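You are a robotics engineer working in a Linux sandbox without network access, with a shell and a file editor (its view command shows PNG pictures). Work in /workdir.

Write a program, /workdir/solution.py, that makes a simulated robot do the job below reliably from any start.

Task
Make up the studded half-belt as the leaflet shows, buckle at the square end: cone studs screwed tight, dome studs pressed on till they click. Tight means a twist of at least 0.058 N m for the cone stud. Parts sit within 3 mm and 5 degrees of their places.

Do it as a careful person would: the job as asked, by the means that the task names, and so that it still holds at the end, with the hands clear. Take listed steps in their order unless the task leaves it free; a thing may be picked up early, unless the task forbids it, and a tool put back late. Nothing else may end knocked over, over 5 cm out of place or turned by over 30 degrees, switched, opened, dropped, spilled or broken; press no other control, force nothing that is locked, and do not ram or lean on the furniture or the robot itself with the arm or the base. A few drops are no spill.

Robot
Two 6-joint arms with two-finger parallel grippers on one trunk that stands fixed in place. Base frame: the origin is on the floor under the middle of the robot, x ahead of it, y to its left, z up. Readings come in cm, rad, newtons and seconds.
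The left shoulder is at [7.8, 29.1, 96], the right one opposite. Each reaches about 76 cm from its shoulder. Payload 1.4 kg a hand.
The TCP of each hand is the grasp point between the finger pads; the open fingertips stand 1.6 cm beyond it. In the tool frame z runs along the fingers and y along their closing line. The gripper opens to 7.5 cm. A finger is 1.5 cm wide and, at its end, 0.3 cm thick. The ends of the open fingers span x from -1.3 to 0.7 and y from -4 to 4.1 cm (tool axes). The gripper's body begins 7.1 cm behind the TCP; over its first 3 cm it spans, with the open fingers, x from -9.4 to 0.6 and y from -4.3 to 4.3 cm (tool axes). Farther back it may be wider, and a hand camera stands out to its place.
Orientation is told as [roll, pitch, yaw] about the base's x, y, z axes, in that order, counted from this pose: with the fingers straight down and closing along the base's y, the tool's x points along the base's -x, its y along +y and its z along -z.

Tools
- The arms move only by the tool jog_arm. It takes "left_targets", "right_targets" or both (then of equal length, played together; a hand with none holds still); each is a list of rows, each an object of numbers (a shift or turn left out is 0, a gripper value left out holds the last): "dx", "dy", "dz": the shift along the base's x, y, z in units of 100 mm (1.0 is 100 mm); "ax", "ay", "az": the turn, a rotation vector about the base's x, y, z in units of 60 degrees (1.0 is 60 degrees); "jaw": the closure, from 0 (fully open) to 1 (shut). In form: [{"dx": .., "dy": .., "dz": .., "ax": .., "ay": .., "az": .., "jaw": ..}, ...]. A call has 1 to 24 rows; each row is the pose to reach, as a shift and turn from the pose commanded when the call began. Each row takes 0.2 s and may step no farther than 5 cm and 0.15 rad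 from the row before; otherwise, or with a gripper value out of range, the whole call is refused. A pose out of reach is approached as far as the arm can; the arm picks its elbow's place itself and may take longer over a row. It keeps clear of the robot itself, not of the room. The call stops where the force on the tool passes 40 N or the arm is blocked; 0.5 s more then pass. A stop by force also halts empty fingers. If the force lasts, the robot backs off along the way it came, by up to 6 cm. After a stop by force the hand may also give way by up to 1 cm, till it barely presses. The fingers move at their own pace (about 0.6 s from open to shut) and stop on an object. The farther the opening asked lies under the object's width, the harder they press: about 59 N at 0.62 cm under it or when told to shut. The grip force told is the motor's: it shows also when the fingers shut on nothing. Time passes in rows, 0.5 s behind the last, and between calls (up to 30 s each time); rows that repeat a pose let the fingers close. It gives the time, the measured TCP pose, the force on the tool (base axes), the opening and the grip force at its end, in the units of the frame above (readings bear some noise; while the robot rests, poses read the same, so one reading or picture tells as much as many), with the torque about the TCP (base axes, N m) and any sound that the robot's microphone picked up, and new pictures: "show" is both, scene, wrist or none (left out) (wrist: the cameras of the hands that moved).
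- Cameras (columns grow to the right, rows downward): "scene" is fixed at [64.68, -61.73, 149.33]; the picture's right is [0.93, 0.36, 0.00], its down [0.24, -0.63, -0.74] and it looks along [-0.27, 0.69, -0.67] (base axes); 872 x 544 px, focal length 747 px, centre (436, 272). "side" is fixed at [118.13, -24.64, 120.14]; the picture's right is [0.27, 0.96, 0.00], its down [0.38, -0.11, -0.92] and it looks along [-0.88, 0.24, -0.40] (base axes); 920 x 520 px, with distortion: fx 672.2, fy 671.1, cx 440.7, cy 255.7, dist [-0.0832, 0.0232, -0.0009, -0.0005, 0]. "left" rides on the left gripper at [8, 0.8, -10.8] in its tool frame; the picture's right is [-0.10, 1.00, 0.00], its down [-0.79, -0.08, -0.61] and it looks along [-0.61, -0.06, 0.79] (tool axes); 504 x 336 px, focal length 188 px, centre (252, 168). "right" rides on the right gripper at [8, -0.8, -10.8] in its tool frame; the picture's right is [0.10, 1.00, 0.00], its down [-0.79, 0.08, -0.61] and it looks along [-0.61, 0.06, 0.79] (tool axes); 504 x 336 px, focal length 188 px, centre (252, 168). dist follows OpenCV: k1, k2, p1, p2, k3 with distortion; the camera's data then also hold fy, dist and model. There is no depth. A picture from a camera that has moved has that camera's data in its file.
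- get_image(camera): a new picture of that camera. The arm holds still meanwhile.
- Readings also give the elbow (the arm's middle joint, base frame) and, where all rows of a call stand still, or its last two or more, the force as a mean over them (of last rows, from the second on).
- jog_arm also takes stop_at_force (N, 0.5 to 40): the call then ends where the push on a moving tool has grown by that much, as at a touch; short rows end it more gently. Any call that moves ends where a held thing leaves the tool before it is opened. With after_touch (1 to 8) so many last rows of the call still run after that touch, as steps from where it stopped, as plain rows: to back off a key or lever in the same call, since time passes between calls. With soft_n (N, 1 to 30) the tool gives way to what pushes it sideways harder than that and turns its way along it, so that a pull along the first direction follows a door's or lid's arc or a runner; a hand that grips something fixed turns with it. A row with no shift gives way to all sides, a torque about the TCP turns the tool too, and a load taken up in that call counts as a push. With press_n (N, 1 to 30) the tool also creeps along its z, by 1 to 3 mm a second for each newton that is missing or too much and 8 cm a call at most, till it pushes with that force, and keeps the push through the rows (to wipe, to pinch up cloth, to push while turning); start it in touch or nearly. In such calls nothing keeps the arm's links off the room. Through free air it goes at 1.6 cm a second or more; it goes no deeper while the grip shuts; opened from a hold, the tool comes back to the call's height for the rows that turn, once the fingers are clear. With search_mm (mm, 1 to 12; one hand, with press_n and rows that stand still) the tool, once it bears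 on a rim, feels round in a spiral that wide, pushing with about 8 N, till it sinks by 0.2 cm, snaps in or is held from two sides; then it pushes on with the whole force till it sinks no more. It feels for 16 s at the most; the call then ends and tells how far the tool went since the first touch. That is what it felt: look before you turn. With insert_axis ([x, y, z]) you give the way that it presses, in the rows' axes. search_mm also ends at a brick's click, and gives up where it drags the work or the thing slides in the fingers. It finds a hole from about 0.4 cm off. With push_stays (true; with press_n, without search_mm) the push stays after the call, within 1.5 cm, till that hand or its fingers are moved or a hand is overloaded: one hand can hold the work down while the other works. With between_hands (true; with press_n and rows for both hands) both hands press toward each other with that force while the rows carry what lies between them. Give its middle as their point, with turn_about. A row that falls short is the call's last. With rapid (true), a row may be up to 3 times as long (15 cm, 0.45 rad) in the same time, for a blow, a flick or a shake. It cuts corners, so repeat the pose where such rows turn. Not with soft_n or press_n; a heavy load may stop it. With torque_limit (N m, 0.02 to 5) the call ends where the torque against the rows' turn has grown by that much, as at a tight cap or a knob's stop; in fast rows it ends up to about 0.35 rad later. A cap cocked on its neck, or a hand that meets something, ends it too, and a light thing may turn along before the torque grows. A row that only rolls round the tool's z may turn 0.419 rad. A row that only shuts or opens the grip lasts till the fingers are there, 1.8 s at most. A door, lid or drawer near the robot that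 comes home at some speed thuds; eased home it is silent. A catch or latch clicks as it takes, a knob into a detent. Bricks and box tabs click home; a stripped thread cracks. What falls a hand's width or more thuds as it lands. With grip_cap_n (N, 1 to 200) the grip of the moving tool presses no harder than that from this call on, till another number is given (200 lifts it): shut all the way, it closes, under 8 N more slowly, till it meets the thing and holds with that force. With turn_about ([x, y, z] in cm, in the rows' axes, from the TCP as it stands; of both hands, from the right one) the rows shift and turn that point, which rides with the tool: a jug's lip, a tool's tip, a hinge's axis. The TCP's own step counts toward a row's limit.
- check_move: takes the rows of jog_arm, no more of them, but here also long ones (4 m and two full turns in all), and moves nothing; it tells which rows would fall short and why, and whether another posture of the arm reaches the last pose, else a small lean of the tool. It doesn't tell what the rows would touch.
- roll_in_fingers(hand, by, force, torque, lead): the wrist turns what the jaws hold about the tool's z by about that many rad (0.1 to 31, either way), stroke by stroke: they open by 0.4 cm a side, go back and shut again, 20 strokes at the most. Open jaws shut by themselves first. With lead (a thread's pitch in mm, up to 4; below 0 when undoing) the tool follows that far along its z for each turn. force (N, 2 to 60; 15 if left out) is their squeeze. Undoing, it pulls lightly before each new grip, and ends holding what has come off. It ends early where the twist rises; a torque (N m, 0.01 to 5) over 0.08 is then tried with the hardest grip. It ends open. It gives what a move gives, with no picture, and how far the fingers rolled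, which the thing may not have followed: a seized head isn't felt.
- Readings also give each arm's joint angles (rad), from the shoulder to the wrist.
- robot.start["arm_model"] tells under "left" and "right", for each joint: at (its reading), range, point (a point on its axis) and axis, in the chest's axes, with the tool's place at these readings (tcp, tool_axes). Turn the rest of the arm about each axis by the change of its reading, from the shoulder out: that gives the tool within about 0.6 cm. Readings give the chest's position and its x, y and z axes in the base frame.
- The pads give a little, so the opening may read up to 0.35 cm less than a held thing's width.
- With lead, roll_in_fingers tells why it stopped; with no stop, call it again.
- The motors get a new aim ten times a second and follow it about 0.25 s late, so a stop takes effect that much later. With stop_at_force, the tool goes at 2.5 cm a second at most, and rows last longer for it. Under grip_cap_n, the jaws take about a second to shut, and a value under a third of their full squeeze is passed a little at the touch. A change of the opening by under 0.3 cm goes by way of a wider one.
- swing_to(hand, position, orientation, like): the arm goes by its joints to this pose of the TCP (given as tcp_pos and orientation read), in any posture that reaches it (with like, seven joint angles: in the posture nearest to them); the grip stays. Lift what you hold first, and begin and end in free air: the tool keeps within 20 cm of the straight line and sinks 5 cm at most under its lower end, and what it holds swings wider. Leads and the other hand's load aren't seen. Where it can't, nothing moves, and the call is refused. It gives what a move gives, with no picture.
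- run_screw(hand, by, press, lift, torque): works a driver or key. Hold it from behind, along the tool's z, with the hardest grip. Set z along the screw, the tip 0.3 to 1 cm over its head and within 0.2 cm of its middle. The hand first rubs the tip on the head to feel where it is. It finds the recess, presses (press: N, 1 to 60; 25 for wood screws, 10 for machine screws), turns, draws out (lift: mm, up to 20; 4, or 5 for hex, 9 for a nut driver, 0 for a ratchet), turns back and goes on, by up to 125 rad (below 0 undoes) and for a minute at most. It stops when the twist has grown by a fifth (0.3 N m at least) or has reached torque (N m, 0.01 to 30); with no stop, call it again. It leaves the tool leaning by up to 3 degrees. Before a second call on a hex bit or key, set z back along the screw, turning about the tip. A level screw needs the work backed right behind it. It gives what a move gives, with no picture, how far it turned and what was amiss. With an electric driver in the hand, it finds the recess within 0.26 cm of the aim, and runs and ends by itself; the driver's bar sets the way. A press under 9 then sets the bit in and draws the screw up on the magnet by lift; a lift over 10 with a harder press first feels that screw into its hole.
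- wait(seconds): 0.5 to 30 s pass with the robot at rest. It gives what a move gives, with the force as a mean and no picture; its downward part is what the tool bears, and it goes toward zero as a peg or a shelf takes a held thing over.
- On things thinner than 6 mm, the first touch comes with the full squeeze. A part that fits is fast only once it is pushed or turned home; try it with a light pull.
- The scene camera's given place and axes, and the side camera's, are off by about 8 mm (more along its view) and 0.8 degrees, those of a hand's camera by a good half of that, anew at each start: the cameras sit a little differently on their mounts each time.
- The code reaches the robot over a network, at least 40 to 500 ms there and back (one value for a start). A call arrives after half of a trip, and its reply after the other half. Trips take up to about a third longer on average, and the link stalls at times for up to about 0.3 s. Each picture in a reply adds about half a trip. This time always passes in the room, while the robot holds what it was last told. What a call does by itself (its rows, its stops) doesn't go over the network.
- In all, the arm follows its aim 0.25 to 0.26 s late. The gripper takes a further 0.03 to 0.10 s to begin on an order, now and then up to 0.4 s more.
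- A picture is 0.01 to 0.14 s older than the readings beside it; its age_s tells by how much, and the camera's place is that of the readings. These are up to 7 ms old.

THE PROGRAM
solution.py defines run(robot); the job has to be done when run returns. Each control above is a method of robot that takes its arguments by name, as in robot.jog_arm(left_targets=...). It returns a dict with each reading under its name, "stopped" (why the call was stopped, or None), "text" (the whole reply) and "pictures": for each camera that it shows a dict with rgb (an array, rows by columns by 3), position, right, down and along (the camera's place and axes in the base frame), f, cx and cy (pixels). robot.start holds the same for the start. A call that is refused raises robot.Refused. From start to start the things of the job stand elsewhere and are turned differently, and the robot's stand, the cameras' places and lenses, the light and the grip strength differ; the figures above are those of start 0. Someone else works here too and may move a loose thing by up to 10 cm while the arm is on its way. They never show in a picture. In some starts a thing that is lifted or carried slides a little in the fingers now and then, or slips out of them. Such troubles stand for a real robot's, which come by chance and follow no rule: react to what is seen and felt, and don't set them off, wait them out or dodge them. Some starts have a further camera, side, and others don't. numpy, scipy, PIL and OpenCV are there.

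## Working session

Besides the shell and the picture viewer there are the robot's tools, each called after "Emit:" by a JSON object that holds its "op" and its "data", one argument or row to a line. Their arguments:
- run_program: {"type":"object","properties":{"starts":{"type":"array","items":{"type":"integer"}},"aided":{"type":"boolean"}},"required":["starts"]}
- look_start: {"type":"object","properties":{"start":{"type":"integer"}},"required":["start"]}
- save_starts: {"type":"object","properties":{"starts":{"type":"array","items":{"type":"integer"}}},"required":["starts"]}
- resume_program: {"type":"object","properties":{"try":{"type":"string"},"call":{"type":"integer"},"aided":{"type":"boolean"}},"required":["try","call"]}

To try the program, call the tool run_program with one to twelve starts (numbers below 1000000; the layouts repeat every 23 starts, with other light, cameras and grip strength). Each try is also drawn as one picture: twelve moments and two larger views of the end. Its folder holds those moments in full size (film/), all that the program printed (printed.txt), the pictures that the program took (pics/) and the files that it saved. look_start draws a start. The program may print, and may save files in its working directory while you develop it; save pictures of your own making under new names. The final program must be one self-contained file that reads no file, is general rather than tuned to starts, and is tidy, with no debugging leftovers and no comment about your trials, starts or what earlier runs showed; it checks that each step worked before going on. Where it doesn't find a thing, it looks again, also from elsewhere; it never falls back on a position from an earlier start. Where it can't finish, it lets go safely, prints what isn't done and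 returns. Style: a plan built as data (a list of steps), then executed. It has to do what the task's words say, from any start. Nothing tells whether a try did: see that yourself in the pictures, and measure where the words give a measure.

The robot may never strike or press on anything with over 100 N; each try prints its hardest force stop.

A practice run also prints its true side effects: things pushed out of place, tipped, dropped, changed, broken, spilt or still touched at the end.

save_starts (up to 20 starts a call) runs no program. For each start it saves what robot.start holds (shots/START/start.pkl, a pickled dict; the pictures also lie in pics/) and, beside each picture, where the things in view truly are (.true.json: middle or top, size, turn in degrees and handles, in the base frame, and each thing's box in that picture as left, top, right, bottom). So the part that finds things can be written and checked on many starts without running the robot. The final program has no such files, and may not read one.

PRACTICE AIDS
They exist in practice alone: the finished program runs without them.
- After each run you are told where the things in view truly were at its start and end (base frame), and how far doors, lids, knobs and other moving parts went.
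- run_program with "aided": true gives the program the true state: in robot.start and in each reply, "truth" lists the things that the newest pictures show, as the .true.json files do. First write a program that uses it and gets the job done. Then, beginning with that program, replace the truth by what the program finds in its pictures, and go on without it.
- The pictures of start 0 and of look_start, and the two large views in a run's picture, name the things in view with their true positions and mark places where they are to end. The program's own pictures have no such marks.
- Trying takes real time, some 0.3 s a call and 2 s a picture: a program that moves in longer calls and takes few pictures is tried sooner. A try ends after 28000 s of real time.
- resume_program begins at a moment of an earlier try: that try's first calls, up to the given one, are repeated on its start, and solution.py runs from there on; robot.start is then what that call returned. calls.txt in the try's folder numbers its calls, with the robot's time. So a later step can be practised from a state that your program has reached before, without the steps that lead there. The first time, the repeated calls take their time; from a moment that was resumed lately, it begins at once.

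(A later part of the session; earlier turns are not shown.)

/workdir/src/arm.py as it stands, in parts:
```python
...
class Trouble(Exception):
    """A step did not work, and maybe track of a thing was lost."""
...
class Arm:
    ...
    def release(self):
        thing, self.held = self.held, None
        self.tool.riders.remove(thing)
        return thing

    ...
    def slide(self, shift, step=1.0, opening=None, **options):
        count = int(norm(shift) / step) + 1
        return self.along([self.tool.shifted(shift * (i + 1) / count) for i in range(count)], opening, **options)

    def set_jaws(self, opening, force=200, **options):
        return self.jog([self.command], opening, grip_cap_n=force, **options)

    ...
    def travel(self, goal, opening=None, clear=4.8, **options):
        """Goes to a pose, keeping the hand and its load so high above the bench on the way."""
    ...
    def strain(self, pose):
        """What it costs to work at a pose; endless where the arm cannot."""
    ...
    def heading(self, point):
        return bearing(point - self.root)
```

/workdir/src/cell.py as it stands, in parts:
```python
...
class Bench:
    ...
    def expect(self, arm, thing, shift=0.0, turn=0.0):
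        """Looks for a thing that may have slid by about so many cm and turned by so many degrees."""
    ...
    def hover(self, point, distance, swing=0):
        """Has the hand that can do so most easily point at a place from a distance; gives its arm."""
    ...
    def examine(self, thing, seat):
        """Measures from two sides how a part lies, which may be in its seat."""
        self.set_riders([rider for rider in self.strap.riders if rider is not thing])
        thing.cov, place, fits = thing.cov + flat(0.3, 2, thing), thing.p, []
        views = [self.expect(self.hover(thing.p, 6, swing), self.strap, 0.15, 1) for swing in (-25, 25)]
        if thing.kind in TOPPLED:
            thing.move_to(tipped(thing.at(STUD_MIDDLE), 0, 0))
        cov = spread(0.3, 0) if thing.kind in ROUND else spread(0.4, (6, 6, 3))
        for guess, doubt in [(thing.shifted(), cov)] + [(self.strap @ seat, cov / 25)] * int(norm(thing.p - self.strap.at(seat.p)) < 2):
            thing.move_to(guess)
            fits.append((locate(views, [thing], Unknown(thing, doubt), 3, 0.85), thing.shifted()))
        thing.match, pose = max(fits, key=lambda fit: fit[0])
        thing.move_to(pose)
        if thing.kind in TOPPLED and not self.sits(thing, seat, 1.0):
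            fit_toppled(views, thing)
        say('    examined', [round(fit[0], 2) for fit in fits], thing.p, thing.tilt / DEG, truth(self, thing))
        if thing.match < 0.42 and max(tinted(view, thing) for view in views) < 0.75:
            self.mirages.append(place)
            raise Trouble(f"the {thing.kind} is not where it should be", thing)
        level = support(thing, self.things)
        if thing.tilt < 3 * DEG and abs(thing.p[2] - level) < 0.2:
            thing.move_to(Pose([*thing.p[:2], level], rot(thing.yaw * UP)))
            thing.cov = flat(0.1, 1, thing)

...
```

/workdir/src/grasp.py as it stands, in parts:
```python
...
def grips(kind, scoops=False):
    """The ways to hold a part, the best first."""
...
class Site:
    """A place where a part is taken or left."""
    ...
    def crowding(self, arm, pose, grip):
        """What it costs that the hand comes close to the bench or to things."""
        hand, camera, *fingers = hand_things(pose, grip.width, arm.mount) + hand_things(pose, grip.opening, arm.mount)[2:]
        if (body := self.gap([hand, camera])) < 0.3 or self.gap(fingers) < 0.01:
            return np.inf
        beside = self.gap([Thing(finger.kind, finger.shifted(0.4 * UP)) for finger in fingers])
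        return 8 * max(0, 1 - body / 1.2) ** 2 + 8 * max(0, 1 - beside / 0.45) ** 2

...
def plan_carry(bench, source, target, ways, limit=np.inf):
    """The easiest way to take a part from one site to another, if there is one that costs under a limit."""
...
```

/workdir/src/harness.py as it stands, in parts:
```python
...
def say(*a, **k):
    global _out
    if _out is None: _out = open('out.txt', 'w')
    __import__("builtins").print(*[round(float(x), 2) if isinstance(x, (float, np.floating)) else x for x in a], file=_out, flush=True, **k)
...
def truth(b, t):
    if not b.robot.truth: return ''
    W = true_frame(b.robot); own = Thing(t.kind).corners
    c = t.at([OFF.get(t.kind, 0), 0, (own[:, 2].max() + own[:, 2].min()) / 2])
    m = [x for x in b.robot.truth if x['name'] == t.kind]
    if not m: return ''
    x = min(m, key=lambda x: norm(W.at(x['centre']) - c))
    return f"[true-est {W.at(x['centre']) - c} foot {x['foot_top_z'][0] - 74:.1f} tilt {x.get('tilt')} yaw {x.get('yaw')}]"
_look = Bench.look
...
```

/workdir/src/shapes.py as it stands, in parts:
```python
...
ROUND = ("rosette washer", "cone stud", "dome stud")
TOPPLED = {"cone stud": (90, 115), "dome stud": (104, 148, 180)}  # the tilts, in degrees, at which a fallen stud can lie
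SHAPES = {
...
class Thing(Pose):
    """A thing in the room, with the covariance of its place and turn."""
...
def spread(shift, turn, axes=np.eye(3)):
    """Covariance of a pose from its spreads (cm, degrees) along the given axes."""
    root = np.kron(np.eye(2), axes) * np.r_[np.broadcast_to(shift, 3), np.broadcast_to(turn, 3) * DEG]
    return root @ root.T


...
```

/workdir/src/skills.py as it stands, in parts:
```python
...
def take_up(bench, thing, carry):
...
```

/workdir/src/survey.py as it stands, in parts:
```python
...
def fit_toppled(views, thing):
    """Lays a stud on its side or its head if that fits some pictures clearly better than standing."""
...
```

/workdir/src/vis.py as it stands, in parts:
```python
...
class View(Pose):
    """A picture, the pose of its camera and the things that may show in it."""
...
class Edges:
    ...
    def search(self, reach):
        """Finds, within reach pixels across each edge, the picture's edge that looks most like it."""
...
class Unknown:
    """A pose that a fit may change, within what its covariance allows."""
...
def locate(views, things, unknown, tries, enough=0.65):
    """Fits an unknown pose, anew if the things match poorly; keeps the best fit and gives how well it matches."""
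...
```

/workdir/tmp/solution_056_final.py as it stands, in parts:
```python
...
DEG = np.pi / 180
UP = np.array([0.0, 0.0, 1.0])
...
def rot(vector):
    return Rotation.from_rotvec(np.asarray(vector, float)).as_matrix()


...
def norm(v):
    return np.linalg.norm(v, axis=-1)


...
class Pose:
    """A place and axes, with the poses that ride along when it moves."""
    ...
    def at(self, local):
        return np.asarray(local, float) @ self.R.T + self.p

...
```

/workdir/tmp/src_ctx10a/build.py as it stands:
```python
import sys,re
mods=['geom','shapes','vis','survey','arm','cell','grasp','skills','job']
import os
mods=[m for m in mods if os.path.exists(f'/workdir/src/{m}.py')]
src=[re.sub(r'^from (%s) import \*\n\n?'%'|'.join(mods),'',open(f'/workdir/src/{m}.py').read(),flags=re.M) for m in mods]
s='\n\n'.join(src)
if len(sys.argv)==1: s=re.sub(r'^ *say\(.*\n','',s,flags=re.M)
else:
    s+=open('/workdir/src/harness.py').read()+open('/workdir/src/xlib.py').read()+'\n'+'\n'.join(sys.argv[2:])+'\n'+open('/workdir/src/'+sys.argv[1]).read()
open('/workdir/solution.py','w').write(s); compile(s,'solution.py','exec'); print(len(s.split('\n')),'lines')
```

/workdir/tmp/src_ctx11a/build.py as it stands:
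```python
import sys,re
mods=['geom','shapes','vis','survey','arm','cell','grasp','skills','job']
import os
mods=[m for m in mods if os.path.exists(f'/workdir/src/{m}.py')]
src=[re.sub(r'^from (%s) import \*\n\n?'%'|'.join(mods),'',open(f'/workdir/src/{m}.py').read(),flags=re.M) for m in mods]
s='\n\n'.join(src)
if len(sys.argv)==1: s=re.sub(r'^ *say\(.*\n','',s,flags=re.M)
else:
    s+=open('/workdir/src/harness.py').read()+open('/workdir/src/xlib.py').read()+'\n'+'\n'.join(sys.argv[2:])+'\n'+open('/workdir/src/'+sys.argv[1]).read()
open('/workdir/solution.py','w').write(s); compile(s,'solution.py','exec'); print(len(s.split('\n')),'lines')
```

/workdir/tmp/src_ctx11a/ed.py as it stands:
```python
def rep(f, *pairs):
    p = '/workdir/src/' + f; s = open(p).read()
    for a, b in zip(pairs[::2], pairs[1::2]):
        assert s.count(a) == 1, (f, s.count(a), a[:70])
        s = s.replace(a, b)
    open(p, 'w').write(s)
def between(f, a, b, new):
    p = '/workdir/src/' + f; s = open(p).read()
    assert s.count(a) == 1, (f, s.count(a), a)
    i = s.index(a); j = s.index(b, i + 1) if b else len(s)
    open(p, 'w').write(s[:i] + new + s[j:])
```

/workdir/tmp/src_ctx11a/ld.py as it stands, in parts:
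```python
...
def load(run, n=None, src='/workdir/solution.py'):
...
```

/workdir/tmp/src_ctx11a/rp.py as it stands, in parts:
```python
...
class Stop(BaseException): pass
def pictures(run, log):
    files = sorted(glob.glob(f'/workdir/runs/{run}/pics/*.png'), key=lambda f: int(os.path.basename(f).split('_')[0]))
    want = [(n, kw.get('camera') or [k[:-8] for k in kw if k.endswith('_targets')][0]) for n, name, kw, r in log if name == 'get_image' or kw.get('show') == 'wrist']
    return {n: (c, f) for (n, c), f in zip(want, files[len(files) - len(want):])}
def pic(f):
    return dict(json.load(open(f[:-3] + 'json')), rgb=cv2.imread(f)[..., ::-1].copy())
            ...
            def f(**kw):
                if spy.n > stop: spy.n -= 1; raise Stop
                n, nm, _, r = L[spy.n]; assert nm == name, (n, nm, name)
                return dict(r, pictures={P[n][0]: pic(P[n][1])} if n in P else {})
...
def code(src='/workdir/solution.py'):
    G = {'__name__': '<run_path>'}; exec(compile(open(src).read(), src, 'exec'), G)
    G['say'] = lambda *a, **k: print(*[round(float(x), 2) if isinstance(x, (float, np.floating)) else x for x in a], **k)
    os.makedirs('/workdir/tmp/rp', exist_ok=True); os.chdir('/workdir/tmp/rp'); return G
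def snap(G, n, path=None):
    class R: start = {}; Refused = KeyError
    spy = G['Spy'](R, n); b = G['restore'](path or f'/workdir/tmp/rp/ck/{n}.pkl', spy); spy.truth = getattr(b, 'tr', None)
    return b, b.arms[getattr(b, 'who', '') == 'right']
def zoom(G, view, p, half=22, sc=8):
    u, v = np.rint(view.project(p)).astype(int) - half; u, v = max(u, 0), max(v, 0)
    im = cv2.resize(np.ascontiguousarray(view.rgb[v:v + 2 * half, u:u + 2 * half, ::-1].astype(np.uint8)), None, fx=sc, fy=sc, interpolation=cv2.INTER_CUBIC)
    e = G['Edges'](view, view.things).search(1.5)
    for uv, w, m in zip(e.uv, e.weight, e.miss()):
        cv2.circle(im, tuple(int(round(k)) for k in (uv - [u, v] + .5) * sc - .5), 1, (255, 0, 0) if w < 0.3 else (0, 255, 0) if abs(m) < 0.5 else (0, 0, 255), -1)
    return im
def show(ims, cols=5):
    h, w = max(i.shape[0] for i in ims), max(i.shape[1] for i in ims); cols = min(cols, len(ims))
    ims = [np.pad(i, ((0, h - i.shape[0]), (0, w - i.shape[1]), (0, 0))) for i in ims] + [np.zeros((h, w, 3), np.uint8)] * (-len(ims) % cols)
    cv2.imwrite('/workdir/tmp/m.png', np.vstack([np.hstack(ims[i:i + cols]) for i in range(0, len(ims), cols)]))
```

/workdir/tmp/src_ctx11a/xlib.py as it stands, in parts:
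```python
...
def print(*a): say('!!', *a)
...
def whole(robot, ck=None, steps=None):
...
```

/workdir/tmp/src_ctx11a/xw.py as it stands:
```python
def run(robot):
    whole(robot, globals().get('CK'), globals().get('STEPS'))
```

Emit:
{"op": "run_program", "data": {
  "starts": [307,308,309,310],
  "aided": true
}}

```text
start 307: the program ran to its end; ended at 823 s after 232 calls; force stops 0; side effects: none; picture: runs/059_start307/film.png
truly, at the start (base frame, cm): buckle tab middle [23.0, 11.9, 75.5], turned -39.0 degrees; ring tab middle [46.0, -13.6, 75.5], turned 132.0 degrees; filler strip middle [66.2, 3.0, 75.5], turned -67.0 degrees; face strap middle [47.7, 20.9, 75.4], turned -40.0 degrees; rosette washer middle [37.4, 1.2, 75.3], turned -34.0 degrees; rosette washer middle [42.1, -1.9, 75.3], turned -34.0 degrees; cone stud middle [26.4, 1.9, 75.0], turned 57.0 degrees; cone stud middle [29.4, -0.2, 75.0], turned -15.0 degrees; cone stud middle [37.0, -4.5, 75.0], turned -83.0 degrees; cone stud middle [38.4, -14.1, 75.0], turned -154.0 degrees; dome stud middle [32.4, -3.6, 74.6], turned -74.0 degrees; dome stud middle [33.6, 6.5, 74.6], turned 29.0 degrees; dome stud middle [36.0, -8.6, 74.6], turned -29.0 degrees; strap rest middle [47.7, 20.9, 74.6], turned -40.0 degrees; strap rest middle [23.1, 11.8, 74.6], turned -39.0 degrees; backing strap middle [45.6, 6.0, 75.6], turned -45.0 degrees
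truly, at the end (base frame, cm): buckle tab middle [23.0, 11.9, 75.5], turned -39.0 degrees; ring tab middle [45.3, -13.7, 75.5], turned 132.0 degrees; filler strip middle [66.2, 3.0, 75.5], turned -67.0 degrees; face strap middle [47.7, 20.9, 75.4], turned -40.0 degrees; rosette washer middle [37.4, 1.2, 75.3], turned -34.0 degrees; rosette washer middle [42.1, -1.9, 75.3], turned -34.0 degrees; cone stud middle [45.9, 16.3, 75.0], turned 7.0 degrees; cone stud middle [40.1, -5.9, 75.0], turned -82.0 degrees; cone stud middle [37.0, -4.5, 75.0], turned -81.0 degrees; cone stud middle [47.6, -7.4, 75.0], turned 94.0 degrees; dome stud middle [33.2, -5.7, 74.8], turned 11.0 degrees; dome stud middle [32.1, 9.8, 74.6], turned 28.0 degrees; dome stud middle [33.2, 6.9, 74.6], turned 84.0 degrees; brown box left lid wing middle [16.3, 47.1, 74.1], turned to 0.0 degrees (shut 90.0, open 0.0); brown box lid flap middle [14.7, 34.1, 74.1], turned to 0.0 degrees (shut 90.0, open 0.0); brown box lid middle [8.8, 40.0, 74.1], turned to 0.0 degrees (shut 90.0, open 0.0)
truly, parts that move: brown box left lid wing turns from 90 (shut) to 0 (open) degrees: 0 at the start, 0 to 0 on the way, 0 at the end; brown box lid flap turns from 90 (shut) to 0 (open) degrees: 0 at the start, 0 to 0 on the way, 0 at the end; brown box lid turns from 90 (shut) to 0 (open) degrees: 0 at the start, 0 to 0 on the way, 0 at the end

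start 308: the program ran to its end; ended at 873 s after 266 calls; force stops 0; side effects: none; picture: runs/059_start308/film.png
truly, at the start (base frame, cm): buckle tab middle [28.2, 4.1, 75.5], turned -38.0 degrees; ring tab middle [53.7, -21.8, 75.5], turned 133.0 degrees; filler strip middle [65.1, 0.5, 75.5], turned -41.0 degrees; face strap middle [50.6, 15.6, 75.4], turned -39.0 degrees; rosette washer middle [45.3, -5.7, 75.3], turned -45.0 degrees; rosette washer middle [49.3, -9.7, 75.3], turned -45.0 degrees; cone stud middle [35.8, -0.2, 75.0], turned 135.0 degrees; cone stud middle [40.9, -9.7, 75.0], turned -85.0 degrees; cone stud middle [33.7, -6.7, 75.0], turned -26.0 degrees; cone stud middle [46.1, -17.8, 75.0], turned 77.0 degrees; dome stud middle [39.1, 1.0, 74.6], turned 128.0 degrees; dome stud middle [39.2, -4.2, 74.6], turned -34.0 degrees; dome stud middle [40.4, -15.0, 74.6], turned -67.0 degrees; strap rest middle [28.3, 4.0, 74.6], turned -38.0 degrees; washer rest middle [47.3, -7.7, 74.6], turned -45.0 degrees; brown box lid flap middle [21.8, 27.0, 74.1], turned to 0.0 degrees (shut 90.0, open 0.0)
truly, at the end (base frame, cm): buckle tab middle [28.2, 4.1, 75.5], turned -38.0 degrees; ring tab middle [53.7, -21.8, 75.5], turned 133.0 degrees; filler strip middle [65.1, 0.5, 75.5], turned -41.0 degrees; face strap middle [50.6, 15.6, 75.4], turned -39.0 degrees; rosette washer middle [45.3, -5.8, 75.3], turned -45.0 degrees; rosette washer middle [49.3, -9.7, 75.3], turned -45.0 degrees; cone stud middle [35.8, -0.2, 75.0], turned 135.0 degrees; cone stud middle [40.3, -11.4, 75.0], turned 160.0 degrees; cone stud middle [34.9, -3.1, 75.0], turned 4.0 degrees; cone stud middle [45.7, -17.0, 75.0], turned -120.0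 degrees; dome stud middle [30.6, 9.7, 74.6], turned 83.0 degrees; dome stud middle [39.7, -3.0, 74.6], turned 23.0 degrees; dome stud middle [46.8, -9.7, 74.8], turned -143.0 degrees; brown box left lid wing middle [23.4, 40.0, 74.1], turned to 0.0 degrees (shut 90.0, open 0.0); brown box left back ear middle [17.6, 47.2, 74.1], turned to 0.0 degrees (shut 90.0, open 0.0); brown box lid middle [15.9, 32.9, 74.1], turned to 0.0 degrees (shut 90.0, open 0.0)
truly, parts that move: brown box lid flap turns from 90 (shut) to 0 (open) degrees: 0 at the start, 0 to 0 on the way, 0 at the end; brown box left lid wing turns from 90 (shut) to 0 (open) degrees: 0 at the start, 0 to 0 on the way, 0 at the end; brown box lid turns from 90 (shut) to 0 (open) degrees: 0 at the start, 0 to 0 on the way, 0 at the end; brown box left back ear turns from 90 (shut) to 0 (open) degrees: 0 at the start, 0 to 0 on the way, 0 at the end

start 309: the program ran to its end; ended at 450 s after 127 calls; force stops 0; side effects: none; picture: runs/059_start309/film.png
truly, at the start (base frame, cm): buckle tab middle [21.8, 8.8, 75.5], turned -51.0 degrees; ring tab middle [50.2, -13.8, 75.5], turned 145.0 degrees; filler strip middle [65.5, 1.8, 75.5], turned -68.0 degrees; face strap middle [47.9, 20.3, 75.4], turned -37.0 degrees; rosette washer middle [38.1, 1.8, 75.3], turned -45.0 degrees; rosette washer middle [42.1, -2.2, 75.3], turned -45.0 degrees; cone stud middle [33.8, 5.0, 75.0], turned 158.0 degrees; cone stud middle [41.2, -7.7, 75.0], turned -65.0 degrees; cone stud middle [39.4, -12.5, 75.0], turned 46.0 degrees; cone stud middle [34.3, -8.9, 75.0], turned -144.0 degrees; dome stud middle [29.4, -4.0, 74.6], turned 105.0 degrees; dome stud middle [35.4, -5.4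, 74.6], turned -43.0 degrees; dome stud middle [46.3, -4.9, 74.6], turned 80.0 degrees; strap rest middle [21.9, 8.7, 74.6], turned -51.0 degrees; washer rest middle [40.1, -0.2, 74.6], turned -45.0 degrees; backing strap middle [45.6, 6.0, 75.6], turned -45.0 degrees
truly, at the end (base frame, cm): buckle tab middle [21.8, 8.8, 75.5], turned -51.0 degrees; ring tab middle [50.2, -13.8, 75.5], turned 145.0 degrees; filler strip middle [65.5, 1.8, 75.5], turned -68.0 degrees; face strap middle [47.9, 20.3, 75.4], turned -37.0 degrees; rosette washer middle [37.6, 1.6, 75.3], turned -44.0 degrees; rosette washer middle [41.7, -2.2, 75.3], turned -44.0 degrees; cone stud middle [33.8, 5.0, 75.0], turned 158.0 degrees; cone stud middle [34.9, -5.3, 75.0], turned 33.0 degrees; cone stud middle [40.0, -12.3, 75.0], turned 25.0 degrees; cone stud middle [34.5, -8.2, 75.0], turned -79.0 degrees; dome stud middle [15.6, -14.7, 5.2], turned 104.0 degrees; dome stud middle [38.3, -8.2, 74.6], turned 67.0 degrees; dome stud middle [43.6, -7.6, 74.6], turned 25.0 degrees; brown box left lid wing middle [16.3, 47.1, 74.1], turned to 0.0 degrees (shut 90.0, open 0.0); brown box lid flap middle [14.7, 34.1, 74.1], turned to 0.0 degrees (shut 90.0, open 0.0); brown box lid middle [8.8, 40.0, 74.1], turned to 0.0 degrees (shut 90.0, open 0.0)
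truly, parts that move: brown box left lid wing turns from 90 (shut) to 0 (open) degrees: 0 at the start, 0 to 0 on the way, 0 at the end; brown box lid flap turns from 90 (shut) to 0 (open) degrees: 0 at the start, 0 to 0 on the way, 0 at the end; brown box lid turns from 90 (shut) to 0 (open) degrees: 0 at the start, 0 to 0 on the way, 0 at the end

start 310: the program ran to its end; ended at 567 s after 179 calls; force stops 0; side effects: none; picture: runs/059_start310/film.png
truly, at the start (base frame, cm): buckle tab middle [28.0, 13.7, 75.5], turned -63.0 degrees; ring tab middle [56.1, -15.8, 75.5], turned 136.0 degrees; filler strip middle [66.6, 6.6, 75.5], turned -53.0 degrees; face strap middle [50.8, 23.4, 75.4], turned -42.0 degrees; rosette washer middle [45.4, 1.6, 75.3], turned -42.0 degrees; rosette washer middle [49.6, -2.2, 75.3], turned -42.0 degrees; cone stud middle [34.3, 2.0, 75.0], turned 112.0 degrees; cone stud middle [38.5, -3.1, 75.0], turned -84.0 degrees; cone stud middle [44.2, -11.8, 75.0], turned -113.0 degrees; cone stud middle [41.2, -8.2, 75.0], turned -11.0 degrees; dome stud middle [35.7, 8.0, 74.6], turned -61.0 degrees; dome stud middle [41.0, 0.5, 74.6], turned -36.0 degrees; dome stud middle [43.6, -3.8, 74.6], turned -39.0 degrees; strap rest middle [28.1, 13.6, 74.6], turned -63.0 degrees; brown box lid flap middle [21.8, 34.1, 74.1], turned to 0.0 degrees (shut 90.0, open 0.0); strap rest middle [50.8, 23.4, 74.6], turned -42.0 degrees
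truly, at the end (base frame, cm): buckle tab middle [28.0, 13.7, 75.5], turned -63.0 degrees; ring tab middle [56.1, -15.8, 75.5], turned 136.0 degrees; filler strip middle [66.6, 6.6, 75.5], turned -53.0 degrees; face strap middle [50.8, 23.4, 75.4], turned -42.0 degrees; rosette washer middle [45.4, 1.6, 75.3], turned -42.0 degrees; rosette washer middle [49.6, -2.2, 75.3], turned -42.0 degrees; cone stud middle [34.9, 13.0, 75.0], turned -166.0 degrees; cone stud middle [39.0, -3.0, 75.0], turned -34.0 degrees; cone stud middle [50.6, -18.6, 75.0], turned -107.0 degrees; cone stud middle [39.3, -9.1, 74.7], turned 40.0 degrees; dome stud middle [33.2, 5.3, 74.6], turned -42.0 degrees; dome stud middle [37.7, 2.3, 74.8], turned -97.0 degrees; dome stud middle [43.3, -4.5, 74.6], turned 111.0 degrees; brown box left lid wing middle [23.3, 47.1, 74.1], turned to 0.0 degrees (shut 90.0, open 0.0); brown box lid flap middle [21.8, 34.1, 74.1], turned to 0.0 degrees (shut 90.0, open 0.0); brown box lid middle [15.9, 40.0, 74.1], turned to 0.0 degrees (shut 90.0, open 0.0)
truly, parts that move: brown box lid flap turns from 90 (shut) to 0 (open) degrees: 0 at the start, 0 to 0 on the way, 0 at the end; brown box left lid wing turns from 90 (shut) to 0 (open) degrees: 0 at the start, 0 to 0 on the way, 0 at the end; brown box lid turns from 90 (shut) to 0 (open) degrees: 0 at the start, 0 to 0 on the way, 0 at the end
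```

```bash
cd /workdir/runs; for d in 059_*; do echo $d; grep -h "DROPPED\|RESULT\|!!\|Error\|tipping\|examined" $d/out.txt | sed -e 's/np.float64//g' -e 's/\[true-est//' -e 's/yaw.*//' | tr -s ' ' | cut -c1-120; done
```

```text
059_start307
DROPPED dome stud [-3.84 1.56 -2.68] foot 0.0 tilt 0 
 examined [(0.87)] [-12.75 -6.88 0.01] 0.0 [-0.02 -0.01 -0.01] foot 0.0 tilt 0 
RESULT dome stud [-0.02 -0.01 -0. ] foot 0.0 tilt 0 
DROPPED dome stud [-1.29 -1.34 -2.91] foot 0.0 tilt 180 
 examined [(0.0)] [ 2.1 -18.23 0. ] 0.0 [-5.18 2.08 -0. ] foot 0.0 tilt 0 
!! Trouble: the dome stud is not where it should be
 examined [(0.89)] [ 7.02 -10.12 1.18] 179.32 [ 0.01 -0.03 0.02] foot 0.0 tilt 180 
 tipping 179.32 119.32
 examined [(0.03)] [-12.87 -6.89 2.25] 179.81 [ 0.1 -0. -1.05] foot 0.0 tilt 0 
!! Trouble: the dome stud is not where it should be
 examined [(0.69)] [-9.4 -8.49 0.86] 103.63 [-0.01 0.03 0.08] foot -0.2 tilt 90 
 tipping 103.63 19.63
 examined [(0.9)] [-9.9 -8.14 0.01] 0.0 [-0.04 -0.02 -0.02] foot 0.0 tilt 0 
RESULT dome stud [-0.04 -0.02 -0. ] foot 0.0 tilt 0 
DROPPED dome stud [ 2.59 -1.37 -2.6 ] foot -0.2 tilt 90 
 examined [(0.67)] [ -0.85 -17.21 0.28] 0.0 [-0.18 0.14 -0.08] foot -0.2 tilt 90 
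RESULT dome stud [-0.18 0.14 -0.08] foot -0.2 tilt 90 
DROPPED cone stud [ 0.74 -1.5 -2.94] foot -0.7 tilt 115 
 examined [(0.63)] [ 8.9 -19.96 0.96] 114.88 [-0. 0.02 -0.04] foot -0.7 tilt 115 
 tipping 114.88 30.88
 examined [(0.87)] [10.48 -8.02 0.03] 0.0 [-0.13 -0.07 -0.03] foot 0.0 tilt 0 
RESULT cone stud [-0.13 -0.07 0. ] foot 0.0 tilt 0 
DROPPED cone stud [-0.81 1.73 -3.51] foot -0.7 tilt 115 
 examined [(0.84)] [-11.73 -15.68 0.97] 114.71 [-0.01 -0.07 -0.05] foot -0.7 tilt 115 
 tipping 114.71 30.71
 examined [(0.95)] [-7.52 7.44 -0.01] 0.0 [-0.09 0.03 0.01] foot 0.0 tilt 0 
RESULT cone stud [-0.09 0.03 0. ] foot 0.0 tilt 0 
DROPPED cone stud [ 1.25 -1.13 -3.44] foot -0.7 tilt 115 
 examined [(0.93)] [ -7.29 -17.36 0.96] 114.53 [-0.06 0. -0.04] foot -0.7 tilt 115 
 tipping 114.53 46.53
 examined [(0.7)] [ 3.72 -11.28 0.98] 114.35 [-0.04 0.05 -0.07] foot -0.7 tilt 115 
 tipping 114.35 30.35
 examined [(0.91)] [ 4.07 -12.36 0.01] 0.0 [-0.08 0.02 -0.01] foot 0.0 tilt 0 
RESULT cone stud [-0.08 0.02 0. ] foot 0.0 tilt 0 
059_start308
DROPPED dome stud [ 0.61 -2.3 -2.31] foot -0.4 tilt 108 
 examined [(0.82)] [ -6.92 -14.09 0.87] 103.83 [-0.15 0.04 -0.03] foot -0.4 tilt 108 
 tipping 103.83 19.83
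 examined [(0.96)] [ -8.24 -10.49 -0.02] 0.0 [-0.09 -0.04 0.02] foot 0.0 tilt 0 
RESULT dome stud [-0.09 -0.04 -0. ] foot 0.0 tilt 0 
DROPPED dome stud [ 0.02 -0.89 -2.96] foot -0.4 tilt 148 
 examined [(0.91)] [-11.46 -8.26 1.14] 148.6 [-0.07 -0.05 0.07] foot -0.4 tilt 148 
 tipping 148.6 64.6
 examined [(0.89)] [ 0.19 -12.85 1.11] 148.68 [ 0.01 -0.01 0.1 ] foot -0.4 tilt 148 
 tipping 148.68 88.68
 examined [(0.06)] [ -9.73 -14.13 0.87] 104.37 [ 0.02 -0.02 0.08] foot -0.3 tilt 90 
 tipping 104.37 20.37
 examined [(0.81)] [-23.71 -8.01 0.02] 0.0 [-0.04 0.02 -0.03] foot 0.0 tilt 0 
RESULT dome stud [-0.04 0.02 -0. ] foot 0.0 tilt 0 
DROPPED dome stud [-0.91 -1.11 -2.46] foot 0.0 tilt 180 
 examined [(0.96)] [ 0.07 -19.1 1.15] 179.46 [-0.12 0.01 0.06] foot 0.0 tilt 180 
 tipping 179.46 95.46
 examined [(0.63)] [11.7 -8.2 0.83] 104.92 [-0.16 -0.03 0.03] foot -0.4 tilt 108 
 tipping 104.92 60.92
 examined [(0.53)] [ 1.58 -10.01 -0.03] 0.0 [-0.15 -0.24 0.23] foot -0.2 tilt 90 
RESULT dome stud [-0.15 -0.24 0.23] foot -0.2 tilt 90 
DROPPED cone stud [-1.21 -1.24 -2.78] foot -0.7 tilt 115 
 examined [(0.61)] [ 6.95 -16.45 0.98] 113.89 [-0.09 0.08 -0.08] foot -0.7 tilt 115 
 tipping 113.89 29.89
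 examined [(0.8)] [ 5.94 -16.22 0.09] 0.0 [-0.13 0.03 -0.09] foot 0.0 tilt 0 
RESULT cone stud [-0.13 0.03 0. ] foot 0.0 tilt 0 
DROPPED cone stud [-0.55 -1.29 -2.78] foot -0.7 tilt 115 
 examined [(0.58)] [ -2.51 -14.93 0.97] 114.22 [-0.1 -0.03 -0.06] foot -0.7 tilt 115 
 tipping 114.22 30.22
 examined [(0.78)] [ -1.83 -16.08 0.02] 0.0 [-0.07 0.1 -0.02] foot 0.0 tilt 0 
RESULT cone stud [-0.07 0.1 -0. ] foot 0.0 tilt 0 
DROPPED cone stud [ 2.42 -0.74 -2.69] foot -0.7 tilt 115 
 examined [(0.6)] [ -7.07 -17.28 0.99] 114.64 [-0.07 0.04 -0.07] foot -0.7 tilt 115 
 tipping 114.64 30.64
 examined [(0.8)] [-11.56 -14.01 0.01] 0.0 [-0.1 0.01 -0.01] foot 0.0 tilt 0 
RESULT cone stud [-0.1 0.01 0. ] foot 0.0 tilt 0 
059_start309
DROPPED dome stud [-0.02 -4.38 -3.34] foot 0.0 tilt 0 
 examined [(0.92)] [ 7.72 -10.96 -0.1 ] 0.0 [-0.05 -0.1 0.1 ] foot 0.0 tilt 0 
RESULT dome stud [-0.05 -0.1 -0. ] foot 0.0 tilt 0 
DROPPED dome stud [ 4.49 -0.13 -3.04] foot 0.0 tilt 0 
 examined [(0.92)] [ 4.38 -15.17 -0.04] 0.0 [-0.03 -0.06 0.03] foot 0.0 tilt 0 
RESULT dome stud [-0.03 -0.06 -0. ] foot 0.0 tilt 0 
DROPPED dome stud [ 9.58 3. -3.01] foot 0.0 tilt 0 
!! Trouble: not found
!! Trouble: not found
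!! Trouble: not found
!! Trouble: not found
!! Trouble: not found
!! Trouble: not found
!! Trouble: not found
!! giving up
DROPPED cone stud [-1.6 -0.05 -3.35] foot -0.7 tilt 115 
 examined [(0.56)] [ 5.37 -12.41 0.95] 114.75 [-0.06 -0.02 -0.03] foot -0.7 tilt 115 
 tipping 114.75 30.75
 examined [(0.7)] [ -0.03 -15.59 0. ] 0.0 [-0.07 0.01 -0. ] foot 0.0 tilt 0 
RESULT cone stud [-0.07 0.01 0. ] foot 0.0 tilt 0 
DROPPED cone stud [-0.3 0.44 -2.98] foot 0.0 tilt 0 
 examined [(0.82)] [ 1.7 -18.01 0.06] 0.0 [-0.03 0.1 -0.06] foot 0.0 tilt 0 
RESULT cone stud [-0.03 0.1 -0. ] foot 0.0 tilt 0 
DROPPED cone stud [ 0.12 0.39 -3.08] foot 0.0 tilt 0 
 examined [(0.72)] [ 8.49 -16.92 -0.06] 0.0 [-0.03 -0. 0.06] foot 0.0 tilt 0 
RESULT cone stud [-0.03 -0. -0. ] foot 0.0 tilt 0 
059_start310
DROPPED dome stud [-3.97 -1.46 -1.99] foot -0.3 tilt 90 
 examined [(0.72)] [ -8.4 -13.29 0.15] 0.0 [-0.11 0.08 0.04] foot -0.3 tilt 90 
RESULT dome stud [-0.11 0.08 0.2 ] foot -0.3 tilt 90 
DROPPED dome stud [-0.19 -3.96 -2.45] foot 0.0 tilt 0 
 examined [(0.93)] [-13.59 -14.26 -0.05] 0.0 [-0.22 -0.01 0.04] foot 0.0 tilt 0 
RESULT dome stud [-0.22 -0.01 -0. ] foot 0.0 tilt 0 
DROPPED dome stud [ 0.21 -0.47 -2.01] foot -0.4 tilt 108 
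 examined [(0.51)] [ -0.62 -12.86 0.88] 104.44 [-0.12 0.05 -0.03] foot -0.4 tilt 108 
 tipping 104.44 20.44
 examined [(0.88)] [ 0.37 -14.07 0.04] 0.0 [-0.12 0.02 -0.04] foot 0.0 tilt 0 
RESULT dome stud [-0.12 0.02 -0. ] foot 0.0 tilt 0 
DROPPED cone stud [-1.02 -2.24 -2.63] foot -0.3 tilt 90 
 examined [(0.95)] [ 15.54 -18.81 -0.02] 0.0 [-0.15 -0.06 0.02] foot 0.0 tilt 0 
RESULT cone stud [-0.15 -0.06 -0. ] foot 0.0 tilt 0 
DROPPED cone stud [ 1.95 -0.27 -2.65] foot -0.7 tilt 115 
 examined [(0.57)] [ -2.14 -15.48 0.99] 114.42 [-0.21 -0.07 -0.07] foot -0.7 tilt 115 
 tipping 114.42 30.42
 examined [(0.7)] [ -3.69 -16. 0.03] 0.0 [-0.15 -0.03 -0.03] foot 0.0 tilt 0 
RESULT cone stud [-0.15 -0.03 -0. ] foot 0.0 tilt 0 
DROPPED cone stud [-1.69 0.22 -2.99] foot -0.7 tilt 115 
 examined [(0.58)] [-11.1 -15.38 0.99] 114.29 [-0.16 0.02 -0.08] foot -0.7 tilt 115 
 tipping 114.29 30.29
 examined [(0.73)] [-17.92 -7.62 -0. ] 0.0 [-0.14 -0. 0. ] foot 0.0 tilt 0 
RESULT cone stud [-0.14 -0. 0. ] foot 0.0 tilt 0 
```

```bash
cd /workdir/src; export OPENBLAS_NUM_THREADS=1; python - <<'E'
from ed import *
rep('shapes.py', '(104, 148, 180)}  # the tilts, in degrees, at which a fallen stud can lie', '(90, 108, 148, 180)}  # tilts (degrees) at which a fallen stud can lie')
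E
python build.py xw.py; cat > t22.py <<'E'
from rp import *
import re,sys
G=code(); globals().update({k:G[k] for k in 'Thing Pose View locate Unknown spread fit_toppled DEG bearing norm UP'.split()}); ims=[]
EV=[]; old=G['evidence']
def ev(v,t): EV.append((old(v,t),t.tilt/DEG)); return EV[-1][0]
G['evidence']=ev
for d in sorted(sum([glob.glob(f'/workdir/runs/{a}*') for a in sys.argv[1:]],[])):
    run=os.path.basename(d); log,looks=pickle.load(open(d+'/log.pkl','rb')); P=pictures(run,log); looks={l[0]:l for l in looks}; ns=[]
    cks=sorted(int(f[:-4]) for f in os.listdir(d+'/ck')); L={e[0]:e for e in log}
    for l in open(d+'/out.txt'):
        if m:=re.search(r'look#(\d+)',l): ns.append(int(m[1]))
        if 'examined' in l:
            ck=max(c for c in cks if c<=ns[-1]); b,_=snap(G,ck,f'{d}/ck/{ck}.pkl'); W=G['Spy'].W
            p=np.array(re.search(r'\)\] \[([^\]]*)\]',l)[1].split(),float); tr=L[ns[-1]][3]['truth']
            x=min(tr,key=lambda x:norm(W.at(x['centre'])-p-0.5*UP)); c=W.at(x['centre'])
            if 'stud' not in x['name'] or norm((c-p)[:2])>1.5: continue
            t=Thing(x['name'],Pose([*c[:2],max(0,x['foot_top_z'][0]-74)])); views=[]
            for n in ns[-2:]:
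                arm=b.arms[looks[n][1]=='right']; v=View(pic(P[n][1]),Pose(*looks[n][6:8])@arm.mount,[k for k in b.things if k.kind!=t.kind or norm(k.p-c)>2]+[t]); views.append(v)
            locate(views,[t],Unknown(t,spread(0.3,0)),3,0.85); EV.clear(); fit_toppled(views,t)
            bad=abs(t.tilt/DEG-x['tilt'])>25
            print(run[-3:],x['name'][:4],x['tilt'],f'up {EV[0][0]:.0f} |',*[f'{a:.0f}/{k:.0f}' for a,k in sorted(EV[1:])[::-1][:2]],'BAD'*bad,end='; ')
            if bad or (x['tilt']==90 and 'dome' in x['name']): ims+=[zoom(G,v,c,16,5) for v in views]
    print()
if ims: show(ims,8)
E
python t22.py 059 055 053 052
```

```text
2059 lines



Traceback (most recent call last):
  File "/workdir/src/t22.py", line 22, in <module>
    print(run[-3:],x['name'][:4],x['tilt'],f'up {EV[0][0]:.0f} |',*[f'{a:.0f}/{k:.0f}' for a,k in sorted(EV[1:])[::-1][:2]],'BAD'*bad,end='; ')
                                                                                                                            ~~~~~^~~~
TypeError: can't multiply sequence by non-int of type 'numpy.bool'
```

View /workdir/tmp/m.png

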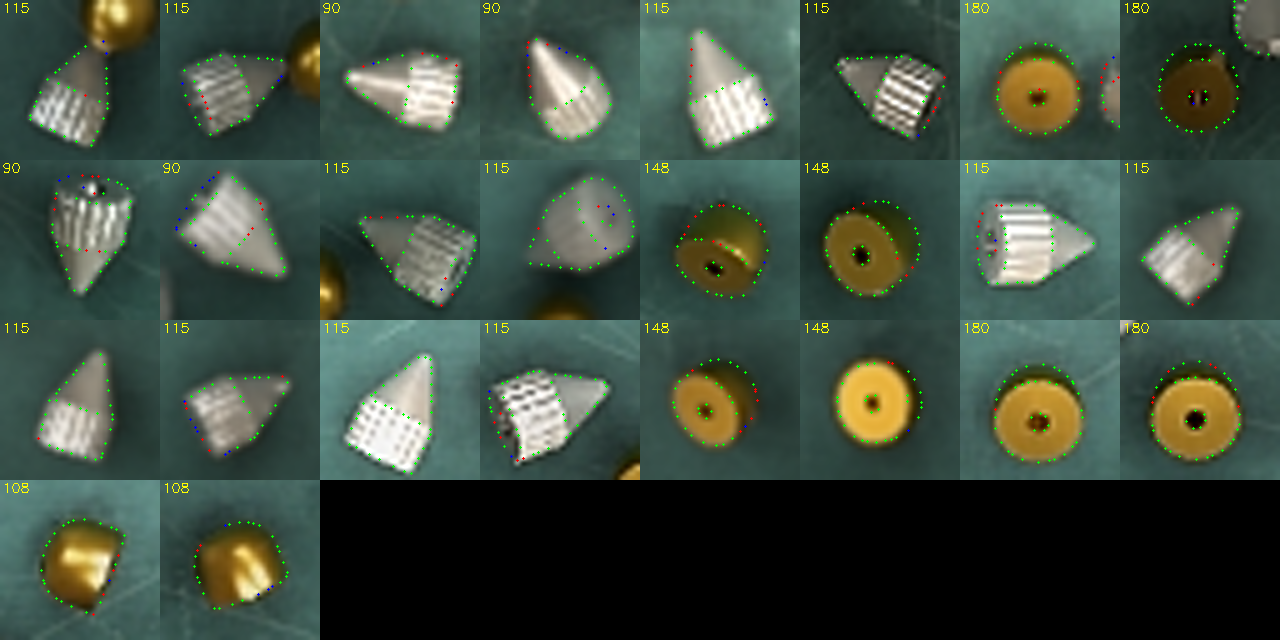

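```bash
cd /workdir/src; export OPENBLAS_NUM_THREADS=1; sed -i "s/bad=abs(t.tilt\/DEG-x\['tilt'\])>25/bad=bool(abs(t.tilt\/DEG-x['tilt'])>25)/" t22.py; python t22.py 059 055 053 052 | grep .
```

```text
259 cone 0 up 53 | -6/115 -7/115 ; 
260 cone 0 up 57 | 3/89 -1/90 ; 
261 dome 0 up 48 | 21/148 21/108 ; 
271 cone 0 up 21 | -7/115 -13/115 ; 
286 dome 108 up 16 | 40/105 36/90 ; 286 dome 108 up 21 | 38/106 30/90 ; 286 dome 108 up 22 | 30/106 29/89 ; 286 dome 108 up 27 | 32/106 30/90 ; 286 dome 148 up 27 | 45/149 39/149 ; 
296 cone 0 up 42 | 1/90 0/90 ; 296 cone 0 up 20 | -2/115 -3/90 ; 
307 dome 0 up 35 | 19/90 16/108 ; 307 dome 180 up 42 | 61/179 30/108 ; 307 dome 0 up 27 | 19/108 14/90 ; 307 dome 90 up 13 | 51/88 19/90 ; 307 dome 0 up 29 | 21/92 20/91 ; 307 dome 90 up 20 | 39/90 22/148 ; 307 cone 115 up -6 | 59/115 53/114 ; 307 cone 0 up 35 | -4/90 -4/116 ; 307 cone 115 up 17 | 50/115 47/115 ; 307 cone 0 up 41 | 4/89 3/90 ; 307 cone 115 up 27 | 60/115 60/115 ; 307 cone 115 up 5 | 58/114 57/113 ; 307 cone 0 up 43 | 12/90 8/90 ; 
308 dome 108 up 28 | 51/106 31/108 ; 308 dome 0 up 46 | 18/148 18/147 ; 308 dome 148 up 31 | 73/149 61/149 ; 308 dome 148 up 32 | 64/149 58/150 ; 308 dome 90 up -2 | 39/90 35/89 ; 308 dome 0 up 26 | 25/108 20/91 ; 308 dome 180 up 44 | 56/179 26/108 ; 308 dome 108 up 9 | 44/107 31/92 ; 308 dome 90 up 2 | 27/90 25/147 ; 308 cone 115 up 1 | 61/114 61/114 ; 308 cone 0 up 23 | -4/116 -4/89 ; 308 cone 115 up -7 | 54/114 54/114 ; 308 cone 0 up 26 | -5/115 -8/115 ; 308 cone 115 up -1 | 61/115 60/115 ; 308 cone 0 up 29 | -3/89 -9/90 ; 
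309 dome 0 up 42 | 23/90 22/108 ; 309 dome 0 up 31 | 22/148 20/90 ; 309 cone 115 up -12 | 58/115 54/116 ; 309 cone 0 up 25 | -4/89 -7/115 ; 309 cone 0 up 32 | 9/89 -5/90 ; 309 cone 0 up 18 | -6/90 -13/116 ; 
310 dome 90 up 18 | 50/89 19/90 ; 310 dome 0 up 35 | 17/109 14/91 ; 310 dome 108 up -2 | 28/107 10/148 ; 310 dome 0 up 35 | 12/91 12/90 ; 310 cone 0 up 44 | -4/90 -7/90 ; 310 cone 115 up -1 | 58/114 57/115 ; 310 cone 0 up 21 | -0/89 -5/90 ; 310 cone 115 up -8 | 52/114 51/114 ; 310 cone 0 up 24 | -3/89 -10/90 ; 
```

```bash
cd /workdir/src; export OPENBLAS_NUM_THREADS=1; python - <<'E'
from ed import *
rep('cell.py', '''        views = [self.expect(self.hover(thing.p, 6, swing), self.strap, 0.15, 1) for swing in (-25, 25)]
''', '''        swings = (-45, 0, 45) if thing.kind in TOPPLED else (-25, 25)
        views = [self.expect(self.hover(thing.p, 6, swing), self.strap, 0.15, 1) for swing in swings]
''', "Measures from two sides how", "Measures from several sides how")
E
cat > x12.py <<'E'
def screw_tight(*a): pass
_put_on = put_on; DONE = set()
def put_on(b, t, seat):
    if seat.p[0] not in DONE:
        DONE.add(seat.p[0]); site = Site(b, t, t); ways = sorted(grips(t.kind), key=lambda g: g.R[0, 2])
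        c = not t.toppled and (plan_carry(b, site, site, ways[:3]) or plan_carry(b, site, site, ways[:6]))
        if c:
            arm = c.arm; p = t.p.copy(); take_up(b, t, c)
            rng = np.random.default_rng(b.robot.n + int(abs(p[0]) * 100)); p = p + rng.uniform(0, 0.95) * (seat.p - p)
            site = Site(b, t, Pose(p))
            for k in range(30):
                goal = Pose(p + (1.5 + 0.1 * k) * UP, rot((arm.heading(p) + rng.uniform(-1.7, 1.7)) * UP)) @ ways[-1]
                if arm.strain(goal) < 4 and site.crowding(arm, goal, c.grip) < 3: break
            arm.travel(goal); arm.set_jaws(4.0); arm.release(); arm.slide(2 * UP, show='wrist')
            say('DROPPED', t.kind, p, truth(b, t))
            raise Trouble('let go', t)
    _put_on(b, t, seat)
def run(robot):
    whole(robot, globals().get('CK'), globals().get('STEPS'))
E
python build.py x12.py "STEPS=[7,8,10,11,12]"
```

```text
2077 lines
```

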